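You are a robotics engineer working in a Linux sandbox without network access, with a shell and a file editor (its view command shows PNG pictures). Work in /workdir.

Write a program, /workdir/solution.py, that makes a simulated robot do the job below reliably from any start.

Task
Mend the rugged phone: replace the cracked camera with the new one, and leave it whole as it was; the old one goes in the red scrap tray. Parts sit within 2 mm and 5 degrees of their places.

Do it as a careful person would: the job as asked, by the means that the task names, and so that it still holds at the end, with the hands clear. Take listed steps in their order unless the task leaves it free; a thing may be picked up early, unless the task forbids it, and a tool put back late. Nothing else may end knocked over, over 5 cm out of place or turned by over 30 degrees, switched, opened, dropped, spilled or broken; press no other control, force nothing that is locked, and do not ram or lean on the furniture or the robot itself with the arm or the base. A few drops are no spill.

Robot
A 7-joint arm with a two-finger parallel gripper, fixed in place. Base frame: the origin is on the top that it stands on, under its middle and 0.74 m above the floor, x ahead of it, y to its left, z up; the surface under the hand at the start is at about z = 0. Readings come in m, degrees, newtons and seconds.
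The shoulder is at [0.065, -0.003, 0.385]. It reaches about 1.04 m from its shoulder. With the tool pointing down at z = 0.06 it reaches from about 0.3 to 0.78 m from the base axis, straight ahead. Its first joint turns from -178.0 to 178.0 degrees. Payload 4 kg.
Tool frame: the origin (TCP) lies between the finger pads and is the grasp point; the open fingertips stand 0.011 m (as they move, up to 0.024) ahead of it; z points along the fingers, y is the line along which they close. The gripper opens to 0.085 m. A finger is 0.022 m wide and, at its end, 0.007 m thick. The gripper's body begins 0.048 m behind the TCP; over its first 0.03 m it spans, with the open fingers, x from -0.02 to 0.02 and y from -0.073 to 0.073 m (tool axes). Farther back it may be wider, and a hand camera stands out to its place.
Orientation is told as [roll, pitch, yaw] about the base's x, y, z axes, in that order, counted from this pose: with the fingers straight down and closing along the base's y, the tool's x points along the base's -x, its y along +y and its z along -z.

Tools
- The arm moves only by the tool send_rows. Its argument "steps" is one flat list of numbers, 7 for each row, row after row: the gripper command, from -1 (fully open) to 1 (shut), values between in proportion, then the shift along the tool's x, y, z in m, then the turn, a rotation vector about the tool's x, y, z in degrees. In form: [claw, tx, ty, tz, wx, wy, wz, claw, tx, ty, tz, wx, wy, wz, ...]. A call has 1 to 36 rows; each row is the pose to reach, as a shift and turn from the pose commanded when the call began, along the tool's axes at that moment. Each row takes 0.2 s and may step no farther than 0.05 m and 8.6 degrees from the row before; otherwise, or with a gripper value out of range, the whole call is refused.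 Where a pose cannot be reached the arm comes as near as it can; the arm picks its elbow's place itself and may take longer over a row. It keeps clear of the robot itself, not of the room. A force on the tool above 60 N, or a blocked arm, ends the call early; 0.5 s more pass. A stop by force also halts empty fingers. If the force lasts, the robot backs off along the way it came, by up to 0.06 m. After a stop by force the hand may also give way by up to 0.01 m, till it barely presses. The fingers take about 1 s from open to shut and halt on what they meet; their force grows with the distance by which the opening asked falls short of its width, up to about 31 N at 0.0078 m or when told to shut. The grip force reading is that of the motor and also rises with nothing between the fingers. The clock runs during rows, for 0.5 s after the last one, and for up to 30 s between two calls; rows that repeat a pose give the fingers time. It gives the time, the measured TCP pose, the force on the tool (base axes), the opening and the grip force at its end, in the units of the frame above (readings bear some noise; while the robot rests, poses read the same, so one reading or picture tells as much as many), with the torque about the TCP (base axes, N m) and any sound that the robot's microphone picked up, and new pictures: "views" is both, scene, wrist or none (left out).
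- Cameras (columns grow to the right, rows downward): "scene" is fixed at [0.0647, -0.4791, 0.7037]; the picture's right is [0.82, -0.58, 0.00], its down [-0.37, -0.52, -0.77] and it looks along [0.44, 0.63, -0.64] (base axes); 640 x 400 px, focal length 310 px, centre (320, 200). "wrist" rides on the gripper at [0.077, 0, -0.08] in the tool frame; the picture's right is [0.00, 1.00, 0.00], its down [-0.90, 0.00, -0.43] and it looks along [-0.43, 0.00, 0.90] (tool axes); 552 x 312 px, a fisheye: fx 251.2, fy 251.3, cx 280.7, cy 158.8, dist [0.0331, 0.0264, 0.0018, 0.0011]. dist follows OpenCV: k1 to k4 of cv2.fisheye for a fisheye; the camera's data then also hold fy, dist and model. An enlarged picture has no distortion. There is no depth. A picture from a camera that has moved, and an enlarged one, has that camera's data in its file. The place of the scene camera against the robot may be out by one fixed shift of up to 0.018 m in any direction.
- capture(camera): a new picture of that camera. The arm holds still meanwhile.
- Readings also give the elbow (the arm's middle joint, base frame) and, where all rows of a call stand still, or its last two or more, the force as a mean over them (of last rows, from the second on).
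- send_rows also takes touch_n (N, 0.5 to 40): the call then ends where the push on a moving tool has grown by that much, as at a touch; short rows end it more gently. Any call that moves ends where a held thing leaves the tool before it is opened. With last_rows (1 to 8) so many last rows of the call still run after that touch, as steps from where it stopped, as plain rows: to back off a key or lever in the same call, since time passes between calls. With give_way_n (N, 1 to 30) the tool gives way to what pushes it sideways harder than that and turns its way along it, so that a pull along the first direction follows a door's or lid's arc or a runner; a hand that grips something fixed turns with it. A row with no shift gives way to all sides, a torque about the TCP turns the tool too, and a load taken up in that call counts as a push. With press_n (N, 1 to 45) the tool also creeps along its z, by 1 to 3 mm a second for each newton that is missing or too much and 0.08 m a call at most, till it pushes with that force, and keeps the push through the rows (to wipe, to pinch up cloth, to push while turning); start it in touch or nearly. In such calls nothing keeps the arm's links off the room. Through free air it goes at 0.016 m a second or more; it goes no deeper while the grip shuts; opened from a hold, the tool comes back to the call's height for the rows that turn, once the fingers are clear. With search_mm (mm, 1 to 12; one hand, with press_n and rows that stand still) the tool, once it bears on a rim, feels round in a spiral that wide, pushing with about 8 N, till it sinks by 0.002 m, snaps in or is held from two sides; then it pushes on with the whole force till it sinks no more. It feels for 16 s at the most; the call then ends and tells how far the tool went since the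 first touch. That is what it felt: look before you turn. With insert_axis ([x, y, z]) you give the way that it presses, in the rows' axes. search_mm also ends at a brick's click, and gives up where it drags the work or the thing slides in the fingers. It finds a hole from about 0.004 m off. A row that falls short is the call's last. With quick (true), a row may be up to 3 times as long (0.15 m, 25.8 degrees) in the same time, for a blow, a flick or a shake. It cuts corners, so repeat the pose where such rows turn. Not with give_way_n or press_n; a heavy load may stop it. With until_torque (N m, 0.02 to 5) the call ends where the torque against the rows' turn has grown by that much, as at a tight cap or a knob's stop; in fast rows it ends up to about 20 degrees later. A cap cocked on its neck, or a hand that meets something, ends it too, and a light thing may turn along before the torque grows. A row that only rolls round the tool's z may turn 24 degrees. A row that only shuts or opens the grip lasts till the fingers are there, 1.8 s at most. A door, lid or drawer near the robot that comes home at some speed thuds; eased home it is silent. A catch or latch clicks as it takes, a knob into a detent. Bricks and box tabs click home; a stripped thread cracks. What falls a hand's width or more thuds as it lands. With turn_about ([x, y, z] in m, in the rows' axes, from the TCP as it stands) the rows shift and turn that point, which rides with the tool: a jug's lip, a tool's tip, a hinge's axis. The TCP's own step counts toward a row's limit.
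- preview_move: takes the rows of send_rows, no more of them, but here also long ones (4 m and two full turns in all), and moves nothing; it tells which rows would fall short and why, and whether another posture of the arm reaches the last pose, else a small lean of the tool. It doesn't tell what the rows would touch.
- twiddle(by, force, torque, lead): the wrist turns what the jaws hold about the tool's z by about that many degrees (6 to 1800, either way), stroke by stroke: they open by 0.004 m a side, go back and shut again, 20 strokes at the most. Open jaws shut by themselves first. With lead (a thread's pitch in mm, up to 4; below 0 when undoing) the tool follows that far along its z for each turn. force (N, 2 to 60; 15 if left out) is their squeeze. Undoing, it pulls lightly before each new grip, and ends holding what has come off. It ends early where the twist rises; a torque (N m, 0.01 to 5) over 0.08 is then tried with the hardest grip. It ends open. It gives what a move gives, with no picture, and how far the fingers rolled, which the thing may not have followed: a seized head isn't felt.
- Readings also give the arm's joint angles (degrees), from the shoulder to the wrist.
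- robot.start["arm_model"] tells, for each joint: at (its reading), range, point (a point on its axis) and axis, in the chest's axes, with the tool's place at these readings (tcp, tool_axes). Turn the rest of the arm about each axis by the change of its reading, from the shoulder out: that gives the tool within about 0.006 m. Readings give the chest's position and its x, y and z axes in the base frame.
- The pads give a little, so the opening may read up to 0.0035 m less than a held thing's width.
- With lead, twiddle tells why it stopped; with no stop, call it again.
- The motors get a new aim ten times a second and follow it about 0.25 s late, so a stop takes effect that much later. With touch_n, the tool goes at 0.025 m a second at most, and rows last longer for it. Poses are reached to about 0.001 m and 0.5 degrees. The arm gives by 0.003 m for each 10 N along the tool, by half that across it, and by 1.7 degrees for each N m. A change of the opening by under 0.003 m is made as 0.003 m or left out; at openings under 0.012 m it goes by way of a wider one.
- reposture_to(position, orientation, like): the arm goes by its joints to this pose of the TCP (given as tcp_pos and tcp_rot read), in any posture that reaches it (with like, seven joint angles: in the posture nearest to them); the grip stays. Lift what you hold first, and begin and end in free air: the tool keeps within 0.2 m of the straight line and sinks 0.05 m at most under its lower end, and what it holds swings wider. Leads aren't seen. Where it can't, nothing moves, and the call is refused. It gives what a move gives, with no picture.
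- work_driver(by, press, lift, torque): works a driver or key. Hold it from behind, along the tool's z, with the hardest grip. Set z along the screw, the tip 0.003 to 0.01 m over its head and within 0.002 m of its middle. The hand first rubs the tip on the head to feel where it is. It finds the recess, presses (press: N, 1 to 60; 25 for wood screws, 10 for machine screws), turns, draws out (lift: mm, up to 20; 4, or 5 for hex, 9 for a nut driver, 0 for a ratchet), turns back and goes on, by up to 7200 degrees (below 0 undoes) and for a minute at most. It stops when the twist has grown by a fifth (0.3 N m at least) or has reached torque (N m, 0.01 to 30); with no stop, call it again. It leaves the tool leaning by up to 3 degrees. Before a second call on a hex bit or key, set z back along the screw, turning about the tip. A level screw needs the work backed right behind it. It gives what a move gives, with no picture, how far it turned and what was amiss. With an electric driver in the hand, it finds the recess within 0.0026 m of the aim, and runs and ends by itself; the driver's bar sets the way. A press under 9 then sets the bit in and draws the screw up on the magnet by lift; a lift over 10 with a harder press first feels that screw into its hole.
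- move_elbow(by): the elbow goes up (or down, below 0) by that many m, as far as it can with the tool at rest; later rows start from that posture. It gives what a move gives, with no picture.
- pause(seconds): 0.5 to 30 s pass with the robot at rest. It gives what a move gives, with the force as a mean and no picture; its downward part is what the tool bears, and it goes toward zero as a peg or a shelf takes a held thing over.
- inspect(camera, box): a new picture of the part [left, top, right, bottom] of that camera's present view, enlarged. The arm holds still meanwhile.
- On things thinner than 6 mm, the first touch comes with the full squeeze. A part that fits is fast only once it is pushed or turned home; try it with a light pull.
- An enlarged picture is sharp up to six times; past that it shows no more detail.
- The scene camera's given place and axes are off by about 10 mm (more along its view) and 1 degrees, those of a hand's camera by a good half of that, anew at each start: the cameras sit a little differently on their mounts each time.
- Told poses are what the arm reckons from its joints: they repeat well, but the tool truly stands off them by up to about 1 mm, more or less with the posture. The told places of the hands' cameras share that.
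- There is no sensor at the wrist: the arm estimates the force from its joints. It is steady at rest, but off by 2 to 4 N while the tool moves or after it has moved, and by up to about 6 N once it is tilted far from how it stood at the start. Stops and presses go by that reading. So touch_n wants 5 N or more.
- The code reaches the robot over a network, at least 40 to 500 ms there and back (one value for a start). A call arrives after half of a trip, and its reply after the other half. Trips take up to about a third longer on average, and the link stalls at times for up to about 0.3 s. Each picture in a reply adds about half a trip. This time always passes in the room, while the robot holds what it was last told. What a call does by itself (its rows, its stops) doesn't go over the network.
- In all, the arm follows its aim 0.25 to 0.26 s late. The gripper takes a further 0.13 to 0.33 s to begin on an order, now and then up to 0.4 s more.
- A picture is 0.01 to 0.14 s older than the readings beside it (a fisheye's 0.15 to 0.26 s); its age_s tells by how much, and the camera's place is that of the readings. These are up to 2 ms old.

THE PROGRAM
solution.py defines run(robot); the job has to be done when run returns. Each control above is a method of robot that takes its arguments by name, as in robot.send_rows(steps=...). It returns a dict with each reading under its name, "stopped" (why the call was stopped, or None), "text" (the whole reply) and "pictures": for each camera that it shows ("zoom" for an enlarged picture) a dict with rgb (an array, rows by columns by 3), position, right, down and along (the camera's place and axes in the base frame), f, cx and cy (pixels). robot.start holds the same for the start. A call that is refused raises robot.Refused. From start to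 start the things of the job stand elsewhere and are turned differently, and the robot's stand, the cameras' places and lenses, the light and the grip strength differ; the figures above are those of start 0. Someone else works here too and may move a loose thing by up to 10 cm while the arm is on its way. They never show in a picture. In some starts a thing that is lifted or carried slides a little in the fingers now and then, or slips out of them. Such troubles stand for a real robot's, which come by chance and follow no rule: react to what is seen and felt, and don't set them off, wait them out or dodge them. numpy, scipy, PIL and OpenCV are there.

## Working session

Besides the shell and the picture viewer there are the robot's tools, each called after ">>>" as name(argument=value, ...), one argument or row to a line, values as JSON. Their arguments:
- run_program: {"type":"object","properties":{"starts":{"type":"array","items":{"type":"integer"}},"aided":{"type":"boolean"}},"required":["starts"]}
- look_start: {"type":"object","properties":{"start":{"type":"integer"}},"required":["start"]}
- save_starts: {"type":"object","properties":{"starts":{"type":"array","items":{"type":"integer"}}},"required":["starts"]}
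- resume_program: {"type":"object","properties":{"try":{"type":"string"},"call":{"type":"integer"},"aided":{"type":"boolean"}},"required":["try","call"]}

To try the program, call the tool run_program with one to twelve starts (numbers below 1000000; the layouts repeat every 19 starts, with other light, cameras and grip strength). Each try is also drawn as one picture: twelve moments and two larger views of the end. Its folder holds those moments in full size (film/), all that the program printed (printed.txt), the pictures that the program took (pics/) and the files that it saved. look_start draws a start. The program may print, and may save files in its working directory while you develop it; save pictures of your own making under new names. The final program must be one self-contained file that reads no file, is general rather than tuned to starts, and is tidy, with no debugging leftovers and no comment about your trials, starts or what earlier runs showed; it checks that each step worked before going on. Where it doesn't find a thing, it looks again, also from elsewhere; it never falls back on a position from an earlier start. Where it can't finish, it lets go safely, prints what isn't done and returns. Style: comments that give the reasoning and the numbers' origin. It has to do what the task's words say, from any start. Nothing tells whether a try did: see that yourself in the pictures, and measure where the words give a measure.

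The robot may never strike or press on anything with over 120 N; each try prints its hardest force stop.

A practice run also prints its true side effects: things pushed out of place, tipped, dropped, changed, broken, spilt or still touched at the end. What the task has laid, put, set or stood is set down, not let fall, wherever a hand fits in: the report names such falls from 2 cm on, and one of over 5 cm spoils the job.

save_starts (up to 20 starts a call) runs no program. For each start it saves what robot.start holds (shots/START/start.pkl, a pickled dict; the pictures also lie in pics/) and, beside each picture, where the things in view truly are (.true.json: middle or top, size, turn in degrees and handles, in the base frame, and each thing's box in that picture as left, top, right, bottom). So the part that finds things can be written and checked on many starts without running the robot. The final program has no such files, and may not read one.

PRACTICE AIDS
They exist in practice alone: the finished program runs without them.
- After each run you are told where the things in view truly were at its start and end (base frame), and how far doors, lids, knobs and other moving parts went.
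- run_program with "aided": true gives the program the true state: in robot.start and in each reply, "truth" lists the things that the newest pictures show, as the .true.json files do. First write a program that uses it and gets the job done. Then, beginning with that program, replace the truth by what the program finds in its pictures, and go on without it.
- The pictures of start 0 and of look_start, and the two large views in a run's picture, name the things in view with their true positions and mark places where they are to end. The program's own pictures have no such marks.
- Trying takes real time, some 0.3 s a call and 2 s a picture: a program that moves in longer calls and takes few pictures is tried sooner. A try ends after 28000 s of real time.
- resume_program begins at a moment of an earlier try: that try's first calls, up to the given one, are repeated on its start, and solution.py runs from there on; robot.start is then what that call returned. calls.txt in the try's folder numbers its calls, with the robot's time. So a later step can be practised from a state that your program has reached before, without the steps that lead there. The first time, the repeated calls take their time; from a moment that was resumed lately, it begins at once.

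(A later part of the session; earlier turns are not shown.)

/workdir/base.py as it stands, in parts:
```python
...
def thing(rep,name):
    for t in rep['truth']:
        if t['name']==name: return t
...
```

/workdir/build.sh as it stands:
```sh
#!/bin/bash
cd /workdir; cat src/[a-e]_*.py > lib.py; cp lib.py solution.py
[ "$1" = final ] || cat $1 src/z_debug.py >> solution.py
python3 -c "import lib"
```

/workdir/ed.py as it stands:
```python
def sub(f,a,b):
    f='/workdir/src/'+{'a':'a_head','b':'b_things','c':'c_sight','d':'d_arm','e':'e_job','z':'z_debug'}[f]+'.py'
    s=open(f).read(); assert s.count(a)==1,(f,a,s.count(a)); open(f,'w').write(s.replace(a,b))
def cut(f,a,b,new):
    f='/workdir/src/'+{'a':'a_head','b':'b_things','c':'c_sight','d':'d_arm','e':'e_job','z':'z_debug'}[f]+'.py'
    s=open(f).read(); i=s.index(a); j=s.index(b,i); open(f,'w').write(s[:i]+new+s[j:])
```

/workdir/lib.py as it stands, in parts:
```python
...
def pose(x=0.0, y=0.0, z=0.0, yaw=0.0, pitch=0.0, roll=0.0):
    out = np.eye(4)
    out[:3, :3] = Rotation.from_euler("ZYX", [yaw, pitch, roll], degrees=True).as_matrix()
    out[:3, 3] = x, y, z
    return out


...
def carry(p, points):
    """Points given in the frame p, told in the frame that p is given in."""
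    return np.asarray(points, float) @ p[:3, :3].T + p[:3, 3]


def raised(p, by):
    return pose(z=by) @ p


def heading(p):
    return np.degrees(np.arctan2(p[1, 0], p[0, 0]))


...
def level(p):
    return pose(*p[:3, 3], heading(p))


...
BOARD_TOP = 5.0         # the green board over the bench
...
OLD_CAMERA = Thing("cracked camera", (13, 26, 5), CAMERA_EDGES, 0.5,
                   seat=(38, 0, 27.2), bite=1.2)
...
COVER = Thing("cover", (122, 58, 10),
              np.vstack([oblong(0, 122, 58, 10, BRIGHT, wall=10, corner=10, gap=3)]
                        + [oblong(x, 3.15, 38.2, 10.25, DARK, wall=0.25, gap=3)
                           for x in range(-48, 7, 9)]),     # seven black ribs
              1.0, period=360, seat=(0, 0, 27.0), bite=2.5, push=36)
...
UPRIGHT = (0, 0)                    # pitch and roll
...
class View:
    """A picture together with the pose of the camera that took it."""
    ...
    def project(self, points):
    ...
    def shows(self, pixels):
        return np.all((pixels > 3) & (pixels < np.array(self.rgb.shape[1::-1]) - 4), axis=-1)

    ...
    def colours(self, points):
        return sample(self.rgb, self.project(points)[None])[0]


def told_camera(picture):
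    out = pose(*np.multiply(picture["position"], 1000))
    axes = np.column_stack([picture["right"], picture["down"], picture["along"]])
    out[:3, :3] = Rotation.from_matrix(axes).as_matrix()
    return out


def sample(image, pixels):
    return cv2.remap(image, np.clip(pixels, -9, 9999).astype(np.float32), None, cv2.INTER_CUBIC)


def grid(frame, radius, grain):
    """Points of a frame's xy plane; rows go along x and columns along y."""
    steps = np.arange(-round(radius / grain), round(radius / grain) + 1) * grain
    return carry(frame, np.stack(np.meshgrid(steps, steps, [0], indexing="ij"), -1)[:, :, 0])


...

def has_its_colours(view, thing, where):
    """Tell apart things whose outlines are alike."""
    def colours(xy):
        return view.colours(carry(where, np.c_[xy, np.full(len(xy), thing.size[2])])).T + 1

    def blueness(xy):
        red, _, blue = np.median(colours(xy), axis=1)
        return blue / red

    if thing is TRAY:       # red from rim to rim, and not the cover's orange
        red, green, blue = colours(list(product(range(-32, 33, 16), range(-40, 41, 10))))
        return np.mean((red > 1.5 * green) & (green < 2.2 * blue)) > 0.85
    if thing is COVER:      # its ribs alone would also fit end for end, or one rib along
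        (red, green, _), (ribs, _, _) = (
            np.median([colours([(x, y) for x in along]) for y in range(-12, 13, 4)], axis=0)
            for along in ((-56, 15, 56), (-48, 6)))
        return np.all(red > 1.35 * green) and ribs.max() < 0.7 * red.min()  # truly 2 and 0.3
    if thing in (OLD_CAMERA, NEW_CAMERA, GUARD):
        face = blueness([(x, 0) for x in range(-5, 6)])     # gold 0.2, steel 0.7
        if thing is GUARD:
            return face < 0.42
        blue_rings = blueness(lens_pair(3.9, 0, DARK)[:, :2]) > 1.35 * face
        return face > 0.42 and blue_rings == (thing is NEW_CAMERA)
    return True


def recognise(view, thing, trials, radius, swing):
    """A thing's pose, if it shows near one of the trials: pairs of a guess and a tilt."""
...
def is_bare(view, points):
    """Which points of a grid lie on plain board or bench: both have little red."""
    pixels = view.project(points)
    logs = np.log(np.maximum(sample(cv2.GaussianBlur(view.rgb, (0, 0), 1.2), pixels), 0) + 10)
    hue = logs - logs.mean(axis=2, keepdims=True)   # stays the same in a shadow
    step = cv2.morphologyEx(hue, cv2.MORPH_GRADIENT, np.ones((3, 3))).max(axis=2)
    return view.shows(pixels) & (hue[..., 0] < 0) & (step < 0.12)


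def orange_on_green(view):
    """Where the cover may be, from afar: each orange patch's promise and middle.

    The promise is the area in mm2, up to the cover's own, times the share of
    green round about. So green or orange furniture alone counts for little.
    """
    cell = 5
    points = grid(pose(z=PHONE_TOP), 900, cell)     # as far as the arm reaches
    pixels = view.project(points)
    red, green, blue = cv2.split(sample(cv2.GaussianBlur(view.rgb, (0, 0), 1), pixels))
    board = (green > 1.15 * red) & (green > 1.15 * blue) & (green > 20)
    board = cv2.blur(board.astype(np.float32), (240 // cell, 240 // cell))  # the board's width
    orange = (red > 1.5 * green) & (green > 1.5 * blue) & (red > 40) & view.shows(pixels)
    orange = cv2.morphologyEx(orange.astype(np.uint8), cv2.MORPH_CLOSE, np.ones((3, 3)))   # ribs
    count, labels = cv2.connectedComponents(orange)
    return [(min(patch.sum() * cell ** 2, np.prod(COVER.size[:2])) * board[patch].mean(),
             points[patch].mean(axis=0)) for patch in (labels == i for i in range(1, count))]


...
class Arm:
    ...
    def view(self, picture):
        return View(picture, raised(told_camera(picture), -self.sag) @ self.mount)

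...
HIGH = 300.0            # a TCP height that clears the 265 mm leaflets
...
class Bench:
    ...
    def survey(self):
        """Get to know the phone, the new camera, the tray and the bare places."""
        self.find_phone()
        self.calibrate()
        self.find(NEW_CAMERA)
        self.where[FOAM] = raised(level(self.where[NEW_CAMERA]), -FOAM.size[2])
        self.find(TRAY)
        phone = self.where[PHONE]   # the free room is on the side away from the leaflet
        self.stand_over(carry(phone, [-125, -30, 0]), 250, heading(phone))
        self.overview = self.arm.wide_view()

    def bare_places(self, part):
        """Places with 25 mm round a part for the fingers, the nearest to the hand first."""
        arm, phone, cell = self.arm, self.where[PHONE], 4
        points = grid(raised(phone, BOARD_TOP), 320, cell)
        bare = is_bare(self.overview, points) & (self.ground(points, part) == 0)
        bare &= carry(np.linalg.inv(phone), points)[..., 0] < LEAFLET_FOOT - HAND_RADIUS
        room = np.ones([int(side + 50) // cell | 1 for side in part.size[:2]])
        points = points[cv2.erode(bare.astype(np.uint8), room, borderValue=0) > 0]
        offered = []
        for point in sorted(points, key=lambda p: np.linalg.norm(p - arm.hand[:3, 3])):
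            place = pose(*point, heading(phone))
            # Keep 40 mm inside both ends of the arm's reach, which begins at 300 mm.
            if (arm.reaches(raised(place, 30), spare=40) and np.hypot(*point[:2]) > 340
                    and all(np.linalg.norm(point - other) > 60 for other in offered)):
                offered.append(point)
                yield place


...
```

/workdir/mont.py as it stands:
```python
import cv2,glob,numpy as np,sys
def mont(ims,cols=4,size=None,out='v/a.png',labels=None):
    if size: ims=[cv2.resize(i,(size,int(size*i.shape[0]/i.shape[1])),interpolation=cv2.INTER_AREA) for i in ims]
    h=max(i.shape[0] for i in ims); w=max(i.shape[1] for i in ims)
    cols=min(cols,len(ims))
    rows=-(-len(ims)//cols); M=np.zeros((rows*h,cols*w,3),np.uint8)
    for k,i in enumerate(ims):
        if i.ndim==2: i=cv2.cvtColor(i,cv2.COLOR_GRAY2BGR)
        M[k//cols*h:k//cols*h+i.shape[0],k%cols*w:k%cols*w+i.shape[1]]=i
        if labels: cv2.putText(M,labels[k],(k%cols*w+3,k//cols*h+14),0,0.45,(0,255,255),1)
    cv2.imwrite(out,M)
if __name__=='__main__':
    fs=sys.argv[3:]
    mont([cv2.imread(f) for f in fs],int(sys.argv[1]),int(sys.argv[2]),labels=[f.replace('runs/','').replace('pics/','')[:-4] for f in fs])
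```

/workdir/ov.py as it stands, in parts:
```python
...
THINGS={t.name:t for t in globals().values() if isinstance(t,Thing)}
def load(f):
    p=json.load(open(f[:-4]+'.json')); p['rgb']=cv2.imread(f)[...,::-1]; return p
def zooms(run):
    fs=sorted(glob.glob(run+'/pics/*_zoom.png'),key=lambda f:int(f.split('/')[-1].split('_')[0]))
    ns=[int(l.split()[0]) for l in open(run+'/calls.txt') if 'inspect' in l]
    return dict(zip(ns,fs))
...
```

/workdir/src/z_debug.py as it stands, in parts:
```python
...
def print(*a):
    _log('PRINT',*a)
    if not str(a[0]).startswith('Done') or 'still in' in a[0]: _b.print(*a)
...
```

```bash
cd /workdir && cp lib.py lib_old.py && python3 - <<'E'
from ed import *
sub('c','''def has_its_colours(view, thing, where):''','''def tint(red, green, blue):
    """Green against red and blue together, which warm or cool light leaves as it is.

    It is 0.5 on the tray, 1.1 on bench and steel, 1.6 on the cover, 2.6 on the board.
    """
    return green ** 2 / np.maximum(red * blue, 1)


def has_its_colours(view, thing, where):''')
sub('c','''    """Tell apart things whose outlines are alike."""''','''    """Tell apart things whose outlines are alike; each limit lies midway in ratio."""''')
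sub('c','''np.mean((red > 1.5 * green) & (green < 2.2 * blue)) > 0.85''','''np.mean((red > 1.7 * green) & (tint(red, green, blue) < 0.9)) > 0.85''')
sub('c','''        (red, green, _), (ribs, _, _) = (''','''        (red, _, blue), (ribs, _, _) = (''')
sub('c','''np.all(red > 1.35 * green) and ribs.max() < 0.7 * red.min()  # truly 2 and 0.3''','''np.all(red > 2.7 * blue) and ribs.max() < 0.7 * red.min()    # truly 7 and 0.3''')
sub('c','''face < 0.42''','''face < 0.36''')
sub('c','''face > 0.42''','''face > 0.36''')
sub('c','''    """Which points of a grid lie on plain board or bench: both have little red."""''','''    """Which points of a grid lie on plain board or bench.

    Those two fill most of the grid, and are less red by 0.2 than even a grey thing.
    """''')
sub('c','''    return view.shows(pixels) & (hue[..., 0] < 0) & (step < 0.12)''','''    seen, redness = view.shows(pixels), hue[..., 0]
    return seen & (redness < np.median(redness[seen]) + 0.1) & (step < 0.12)''')
sub('c','''    board = (green > 1.15 * red) & (green > 1.15 * blue) & (green > 20)''','''    board = (tint(red, green, blue) > 1.5) & (green > np.maximum(red, blue)) & (green > 20)''')
sub('c','''    orange = (red > 1.5 * green) & (green > 1.5 * blue) & (red > 40) & view.shows(pixels)
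''','''    orange = (red > 1.3 * green) & (red > 2.7 * blue) & (tint(red, green, blue) > 0.9)
    orange &= (red > 40) & view.shows(pixels)
''')
E
./build.sh
cat > tb2.py <<'E'
import glob,pickle,json,sys,importlib,numpy as np
truth={}
S=sorted(glob.glob('shots/*'),key=lambda s:int(s[6:]))
for d in S:
    for f in glob.glob(d+'/pics/*.true.json'):
        J=json.load(open(f)); J=J if isinstance(J,list) else J['things']
        for t in J:
            if t['name']=='rugged cover': truth[int(d[6:])%19]=np.array(t['centre'])*1e3
ST=[(pickle.load(open(d+'/start.pkl','rb')),truth[int(d[6:])%19]) for d in S]
for name in sys.argv[1:]:
  L=importlib.import_module(name)
  for gain in [(1,1,1),(1.2,1,.83),(.83,1,1.2),(1.4,1.4,1.4),(.6,.6,.6),(1,1.1,1),(1,.9,1)]:
    n=[0,0,0,0]
    for st,T in ST:
        al=[]
        for k,p in st['pictures'].items():
            p=dict(p,rgb=np.clip(p['rgb']*np.array(gain),0,255))
            al+=[(s,np.linalg.norm(m[:2]-T[:2])) for s,m in L.orange_on_green(L.View(p,L.told_camera(p)))]
        g=max([x[0] for x in al if x[1]<80],default=0); b=max([x[0] for x in al if x[1]>=80],default=0)
        n[0]+=g>300; n[1]+=g>max(b,300); n[2]+=b>300; n[3]+=sum(x[0]>300 and x[1]>=80 for x in al)
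    print(name,gain,'good',n[0],'first',n[1],'with false',n[2],n[3],'of',len(ST),flush=True)
E
(python3 tb2.py lib_old > o1.txt &  python3 tb2.py lib > o2.txt; wait; cat o1.txt o2.txt; rm o1.txt o2.txt)
```

```text
lib_old (1, 1, 1) good 99 first 95 with false 85 157 of 99
lib_old (1.2, 1, 0.83) good 99 first 90 with false 99 201 of 99
lib_old (0.83, 1, 1.2) good 99 first 98 with false 22 26 of 99
lib_old (1.4, 1.4, 1.4) good 99 first 95 with false 85 156 of 99
lib_old (0.6, 0.6, 0.6) good 99 first 97 with false 76 127 of 99
lib_old (1, 1.1, 1) good 99 first 91 with false 98 223 of 99
lib_old (1, 0.9, 1) good 99 first 98 with false 49 66 of 99
lib (1, 1, 1) good 99 first 98 with false 20 21 of 99
lib (1.2, 1, 0.83) good 99 first 98 with false 25 44 of 99
lib (0.83, 1, 1.2) good 99 first 98 with false 9 11 of 99
lib (1.4, 1.4, 1.4) good 99 first 98 with false 19 19 of 99
lib (0.6, 0.6, 0.6) good 99 first 98 with false 19 20 of 99
lib (1, 1.1, 1) good 99 first 98 with false 24 28 of 99
lib (1, 0.9, 1) good 99 first 98 with false 16 18 of 99
```

```bash
cd /workdir && cat > tb3.py <<'E'
import glob,pickle,numpy as np,cv2
import lib,lib_old
from lib import *
from mont import mont
ims=[];labs=[];seen=set();rows=[]
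for f in sorted(glob.glob('runs/*/survey.pkl'))[::-1]:
    s=f.split('start')[1].split('/')[0]
    if s in seen or int(f[5:8])<18: continue
    seen.add(s)
    pic,cam,wh=pickle.load(open(f,'rb')); pts=grid(raised(wh['phone'],5),320,4)
    room=np.ones([int(side+50)//4|1 for side in COVER.size[:2]])
    r=[]
    for L,gain in [(lib_old,(1,1,1)),(lib,(1,1,1)),(lib,(1.2,1,.83)),(lib,(.83,1,1.2)),(lib,(.6,.6,.6)),(lib,(1.4,1.4,1.4))]:
        v=View(dict(pic,rgb=np.clip(pic['rgb']*np.array(gain),0,255)),cam); b=L.is_bare(v,pts)
        e=cv2.erode(b.astype(np.uint8),room,borderValue=0); r.append(int(e.sum()))
        if L is lib and gain==(1,1,1) and s in('20009','7007','15','20005','512','569','537','34'):
            im=np.clip(sample(v.rgb,v.project(pts)),0,255)[...,::-1].astype(np.uint8).copy(); im[b]=im[b]//2+(0,100,100); im[e>0]=(255,0,255); ims.append(im); labs.append(s)
    rows.append([int(s)]+r)
a=np.array(rows); print(len(a),a.min(axis=0),np.median(a,axis=0)); print(a[np.argsort(a[:,2])[:4]])
mont(ims,4,380,labels=labs)
E
python3 tb3.py
```

```text
62 [  0   0 228 228 228 230 228] [ 36.5 691.  691.  691.  691.  693.  691. ]
[[ 23 228 228 228 228 230 228]
 [574 315 315 315 316 317 315]
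 [517 398 398 397 398 399 397]
 [ 26 415 415 415 415 416 415]]
```

View /workdir/v/a.png

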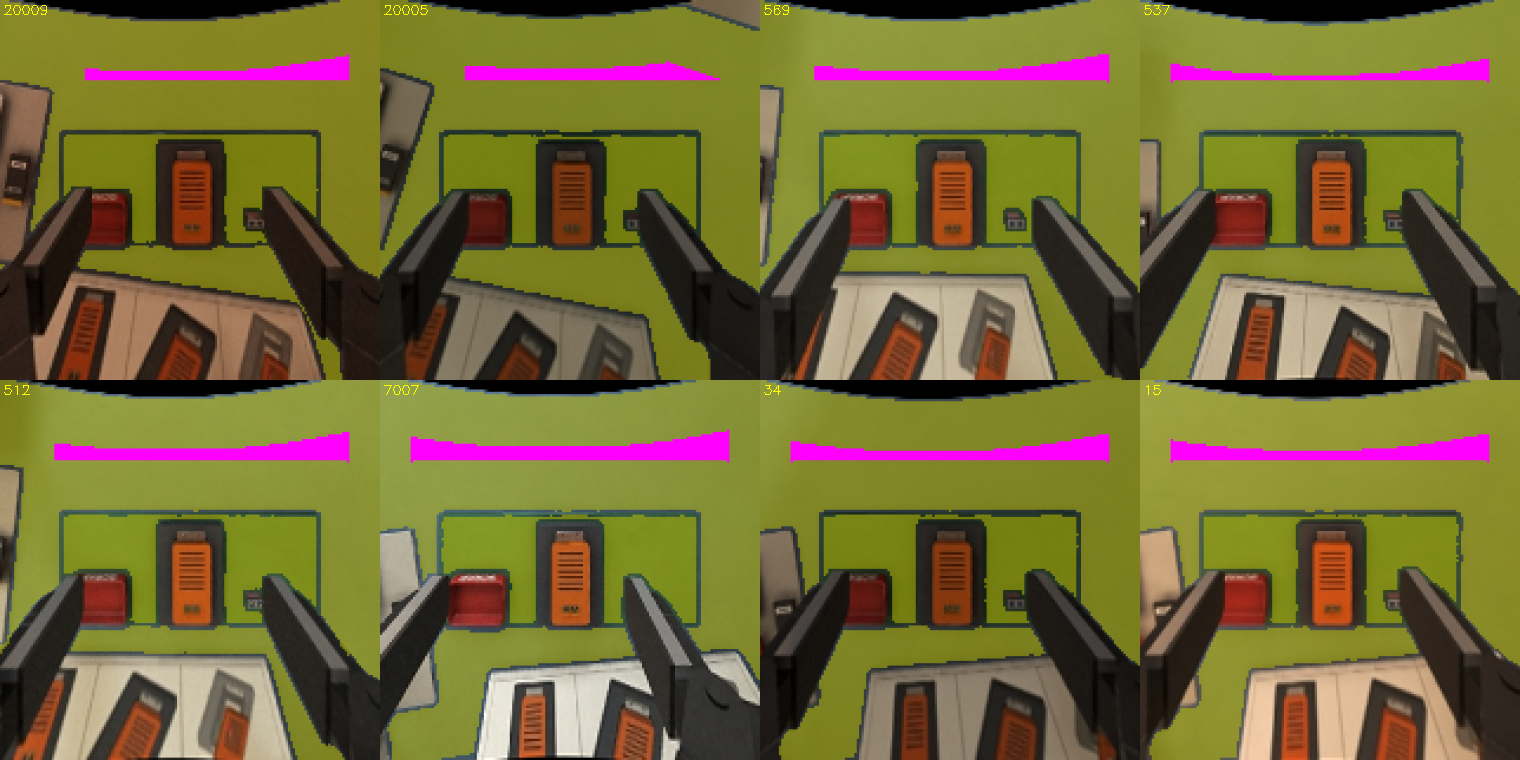

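```bash
cd /workdir && python3 - <<'E'
from ed import *
sub('e','carry(phone, [-125, -30, 0]), 250, heading(phone))','carry(phone, [-145, -30, 0]), HIGH, heading(phone))')
sub('e','grid(raised(phone, BOARD_TOP), 320, cell)','grid(raised(phone, BOARD_TOP), 340, cell)')
E
./build.sh
cat > st.py <<'E'
import glob,pickle,numpy as np,collections,os,random,re
from ov import *
from multiprocessing import Pool
cv2.setNumThreads(1)
VAR={'same':((1,1,1),0,0),'warm':((1.2,1,.83),0,0),'cool':((.83,1,1.2),0,0),'bright':((1.35,)*3,0,0),'dim':((.55,)*3,0,0),'green':((1,1.1,1),0,0),'purple':((1,.9,1),0,0),'blur':((1,1,1),1.0,0),'grain':((1,1,1),0,5)}
def one(run):
    out=[]; F=pickle.load(open(run+'/fits.pkl','rb')); Z=zooms(run); rng=np.random.default_rng(1)
    for l in open(run+'/log.txt'):
        if '   see ' not in l or 'None' in l or 'hand [' in l: continue
        n=int(l.split()[0]); rad=int(re.search(r' r(\d+) ',l).group(1)); fs=[f for f in F if f[0]==n]
        f=max(fs[:3],key=lambda f:f[6]); th=THINGS[f[1]]; p=load(Z[n])
        if f[6]<0.62 or (rad<30 and rng.random()<0.5): continue
        g=level(f[5])@pose(*rng.uniform(-3,3,2),0,rng.uniform(-3,3)); g[2,3]=f[3][2,3]
        for k,(gain,bl,no) in VAR.items():
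            im=p['rgb']*np.array(gain,np.float32)
            if bl: im=cv2.GaussianBlur(im,(0,0),bl)
            if no: im=im+rng.normal(0,no,im.shape)
            v=View(dict(p,rgb=np.clip(im,0,255).round()),f[2]); r=recognise(v,th,[(g,UPRIGHT)],min(rad,30),10)
            out.append((run,n,th.name,rad,k,np.inf if r is None else np.linalg.norm(r[:3,3]-f[5][:3,3])))
    return out
if __name__=='__main__':
    runs=sorted(glob.glob('runs/027_*')+glob.glob('runs/022_*')+glob.glob('runs/031_*'))
    res=sum(Pool(2).map(one,runs),[]); pickle.dump(res,open('st.pkl','wb'))
    for name in sorted({r[2] for r in res}):
        print(name,len([r for r in res if r[2]==name])//len(VAR),*[f"{k}:{sum(np.isinf(a))}/{np.quantile(a[np.isfinite(a)],.95):.2f}" for k in VAR for a in [np.array([r[5] for r in res if r[2]==name and r[4]==k])]])
    print([(r[0][5:],)+r[1:5] for r in res if np.isinf(r[5])][:30])
E
time python3 st.py
```

```text
camera guard 25 same:0/0.03 warm:0/0.09 cool:1/0.03 bright:0/0.16 dim:0/0.05 green:0/0.03 purple:0/0.03 blur:0/0.06 grain:0/0.04
cover 228 same:4/0.11 warm:0/0.19 cool:29/0.11 bright:15/0.28 dim:4/0.11 green:4/0.11 purple:4/0.11 blur:3/0.36 grain:5/0.15
cracked camera 38 same:0/0.05 warm:0/0.07 cool:0/0.06 bright:0/0.09 dim:0/0.06 green:0/0.05 purple:0/0.05 blur:0/0.19 grain:0/0.07
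new camera 56 same:0/0.10 warm:0/0.16 cool:0/0.13 bright:0/0.16 dim:0/0.10 green:0/0.10 purple:0/0.10 blur:0/1.15 grain:0/0.25
phone 24 same:0/0.00 warm:0/0.09 cool:0/0.00 bright:0/0.19 dim:0/0.00 green:0/0.00 purple:0/0.00 blur:0/0.02 grain:0/0.01
scrap tray 104 same:0/0.23 warm:0/0.49 cool:0/0.30 bright:0/0.38 dim:0/0.22 green:0/0.21 purple:0/0.19 blur:0/1.01 grain:0/0.29
[('022_start1001', 10, 'cover', 30, 'cool'), ('022_start1001', 10, 'cover', 30, 'bright'), ('022_start12012', 11, 'cover', 30, 'cool'), ('022_start12012', 11, 'cover', 30, 'bright'), ('022_start2002', 9, 'cover', 30, 'cool'), ('022_start2002', 9, 'cover', 30, 'bright'), ('022_start2002', 11, 'cover', 30, 'same'), ('022_start2002', 11, 'cover', 30, 'cool'), ('022_start2002', 11, 'cover', 30, 'bright'), ('022_start2002', 11, 'cover', 30, 'dim'), ('022_start2002', 11, 'cover', 30, 'green'), ('022_start2002', 11, 'cover', 30, 'purple'), ('022_start2002', 11, 'cover', 30, 'blur'), ('022_start2002', 11, 'cover', 30, 'grain'), ('022_start2002', 162, 'cover', 130, 'cool'), ('022_start2002', 167, 'cover', 8, 'grain'), ('022_start6006', 8, 'cover', 30, 'cool'), ('022_start6006', 10, 'cover', 30, 'cool'), ('022_start6006', 10, 'cover', 30, 'bright'), ('022_start6006', 13, 'cover', 30, 'same'), ('022_start6006', 13, 'cover', 30, 'cool'), ('022_start6006', 13, 'cover', 30, 'bright'), ('022_start6006', 13, 'cover', 30, 'dim'), ('022_start6006', 13, 'cover', 30, 'green'), ('022_start6006', 13, 'cover', 30, 'purple'), ('022_start6006', 13, 'cover', 30, 'grain'), ('022_start7007', 12, 'cover', 30, 'same'), ('022_start7007', 12, 'cover', 30, 'cool'), ('022_start7007', 12, 'cover', 30, 'bright'), ('022_start7007', 12, 'cover', 30, 'dim')]
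real	3m53.263s
user	7m16.260s
sys	0m10.514s
```

```bash
cd /workdir && cat > cc.py <<'E'
import glob,pickle,numpy as np,os,re
from ov import *
from multiprocessing import Pool
def vals(v,w):
    col=lambda xy: v.colours(carry(w,np.c_[xy,np.full(len(xy),10)])).T+1
    a,b=(np.median([col([(x,y) for x in al]) for y in range(-12,13,4)],axis=0) for al in ((-56,15,56),(-48,6)))
    return np.c_[a,b]
def one(run):
    out=[]; F=pickle.load(open(run+'/fits.pkl','rb')); Z=zooms(run)
    for l in open(run+'/log.txt'):
        if '   see cover' not in l or 'None' in l: continue
        n=int(l.split()[0]); fs=[f for f in F if f[0]==n]; f=max(fs,key=lambda f:f[6])
        if f[6]<0.75 or n not in Z: continue
        v=View(load(Z[n]),f[2]); w=f[5]
        out.append((run,n,[vals(v,w@d) for d in (pose(),pose(9),pose(-9),pose(-42,yaw=180))]))
    return out
if __name__=='__main__':
    runs=[r for r in sorted(glob.glob('runs/*')) if int(r[5:8]) in (15,18,19,20,22,27,28,31) and os.path.exists(r+'/fits.pkl')]
    res=sum(Pool(2).map(one,runs),[]); pickle.dump(res,open('cc.pkl','wb'))
E
python3 cc.py; python3 - <<'E'
import pickle,numpy as np
np.set_printoptions(suppress=True,precision=2,linewidth=170)
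res=pickle.load(open('/workdir/cc.pkl','rb')); A=np.array([r[2] for r in res])
r,g,b=A[:,:,0],A[:,:,1],A[:,:,2]
for nm,x in [('r/b',(r/b)[...,:3].min(-1)),('r/g',(r/g)[...,:3].min(-1)),('rib',r[...,3:].max(-1)/r[...,:3].min(-1)),('ribdiff',(r-b)[...,3:].max(-1)/np.maximum((r-b)[...,:3].min(-1),1)),('even',(r-b)[...,:3].min(-1)/np.maximum((r-b).max(-1),1))]:
    print(nm,*[np.quantile(x[:,i],[0,.01,.5,.99,1]) for i in range(4)])
for i in np.argsort((r/b)[:,0,:3].min(-1))[:6]: print(res[i][:2],A[i,0].T.round().tolist())
E
```

```text
r/b [2.12 2.92 6.55 8.47 9.72] [0.64 0.71 0.93 1.74 2.19] [0.64 0.74 1.25 1.78 2.73] [0.68 0.75 1.   1.05 1.14]
r/g [1.31 1.49 2.08 2.36 2.62] [0.53 0.61 0.89 1.29 1.57] [0.69 0.75 1.09 1.37 1.63] [0.62 0.7  1.   1.   1.06]
rib [0.22 0.23 0.28 0.42 0.63] [-41.41   1.97   3.52   6.64 204.32] [  2.28   2.91   4.76   6.21 229.95] [  0.52   0.58  53.78  92.08 108.29]
ribdiff [0.02 0.03 0.09 0.26 0.42] [  2.32   2.9  147.7  216.11 223.  ] [  2.74   4.02  18.83 214.94 222.65] [ 2.83  4.13 14.44 45.87 65.37]
even [0.26 0.72 0.91 0.99 1.  ] [-0.26 -0.2  -0.03  0.34  0.43] [-0.32 -0.2   0.05  0.25  0.36] [-0.32 -0.2   0.    0.02  0.06]
('runs/028_start6', 9) [[254.0, 179.0, 120.0], [254.0, 144.0, 71.0], [253.0, 135.0, 57.0], [132.0, 108.0, 97.0], [96.0, 79.0, 69.0]]
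('runs/019_start26', 11) [[256.0, 182.0, 116.0], [256.0, 150.0, 70.0], [256.0, 132.0, 47.0], [122.0, 107.0, 95.0], [91.0, 80.0, 71.0]]
('runs/027_start550', 12) [[256.0, 176.0, 112.0], [255.0, 140.0, 61.0], [251.0, 130.0, 47.0], [116.0, 106.0, 96.0], [93.0, 85.0, 77.0]]
('runs/022_start7007', 12) [[237.0, 151.0, 102.0], [220.0, 117.0, 57.0], [212.0, 108.0, 43.0], [95.0, 94.0, 92.0], [69.0, 67.0, 66.0]]
('runs/020_start36', 10) [[234.0, 148.0, 91.0], [225.0, 123.0, 55.0], [207.0, 100.0, 35.0], [99.0, 88.0, 79.0], [82.0, 71.0, 62.0]]
('runs/022_start6006', 13) [[235.0, 119.0, 35.0], [215.0, 102.0, 31.0], [86.0, 47.0, 33.0], [54.0, 49.0, 45.0], [48.0, 46.0, 42.0]]
```

```bash
cd /workdir && python3 - <<'E'
from ed import *
cut('c','''        (red, _, blue), (ribs, _, _) = (''','''    if thing in (OLD_CAMERA''','''        red, _, blue = np.median([colours([(x, y) for x in (-56, 15, 56, -48, 6)])
                                  for y in range(-12, 13, 4)], axis=0)
        plain, ribs = np.split(red - blue, [3])     # gloss adds to both, and so drops out
        return np.all(plain > 0.6 * blue[:3]) and ribs.max() < plain.min()
''')
sub('c','''    """Tell apart things whose outlines are alike; each limit lies midway in ratio."""''','''    """Tell apart things whose outlines are alike, by limits midway between their colours."""''')
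E
./build.sh; sed -i "s/if f\[6\]<0.62 or/if th is not COVER or f[6]<0.62 or/" st.py; time python3 st.py
```

```text
cover 210 same:0/0.12 warm:0/0.20 cool:1/0.11 bright:0/0.30 dim:0/0.11 green:0/0.12 purple:0/0.12 blur:0/0.37 grain:1/0.15
[('022_start2002', 167, 'cover', 8, 'grain'), ('027_start550', 12, 'cover', 30, 'cool')]
real	2m24.152s
user	4m19.998s
sys	0m9.039s
```

View /workdir/runs/030_start20005/film.png

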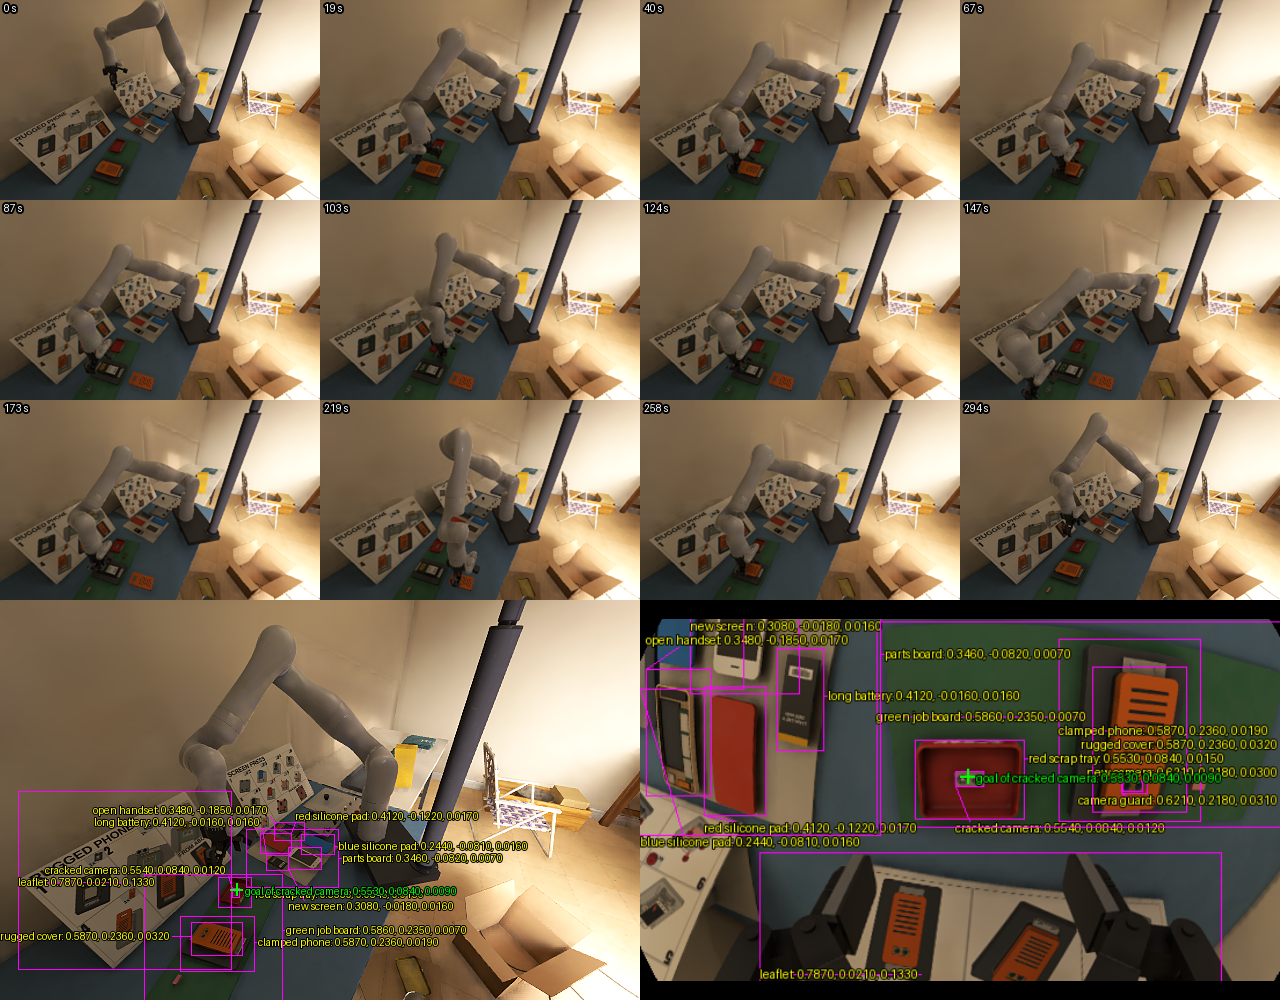

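```bash
cd /workdir && sed -n 150,200p runs/030_start20005/calls.txt | cut -c1-150
```

```text
150 222.1 s send_rows
151 223.9 s send_rows
152 226.3 s send_rows
153 226.6 s inspect
154 226.8 s inspect
155 228.5 s send_rows
156 231.6 s send_rows
157 231.7 s inspect
158 233.6 s send_rows
159 233.7 s inspect
160 235.1 s send_rows
161 236.2 s send_rows
162 237.4 s send_rows
163 239.6 s send_rows
164 240.9 s send_rows
165 241.0 s inspect
166 243.3 s send_rows
167 244.8 s send_rows
168 244.9 s inspect
169 246.8 s send_rows
170 248.7 s send_rows
171 251.1 s send_rows
172 251.1 s inspect
173 251.3 s inspect
174 252.6 s send_rows
175 254.4 s send_rows
176 254.4 s inspect
177 256.3 s send_rows
178 256.4 s inspect
179 257.9 s send_rows
180 259.6 s send_rows
181 261.1 s send_rows
182 261.2 s inspect
183 262.5 s send_rows
184 264.3 s send_rows
185 264.3 s inspect
186 266.2 s send_rows
187 266.3 s inspect
188 267.8 s send_rows
189 270.1 s send_rows
190 272.2 s send_rows
191 273.7 s send_rows
192 275.3 s send_rows
193 275.3 s inspect
194 277.0 s send_rows
195 278.2 s send_rows
196 283.1 s send_rows
197 284.6 s send_rows
198 286.6 s send_rows
199 286.6 s inspect
200 289.0 s send_rows
```

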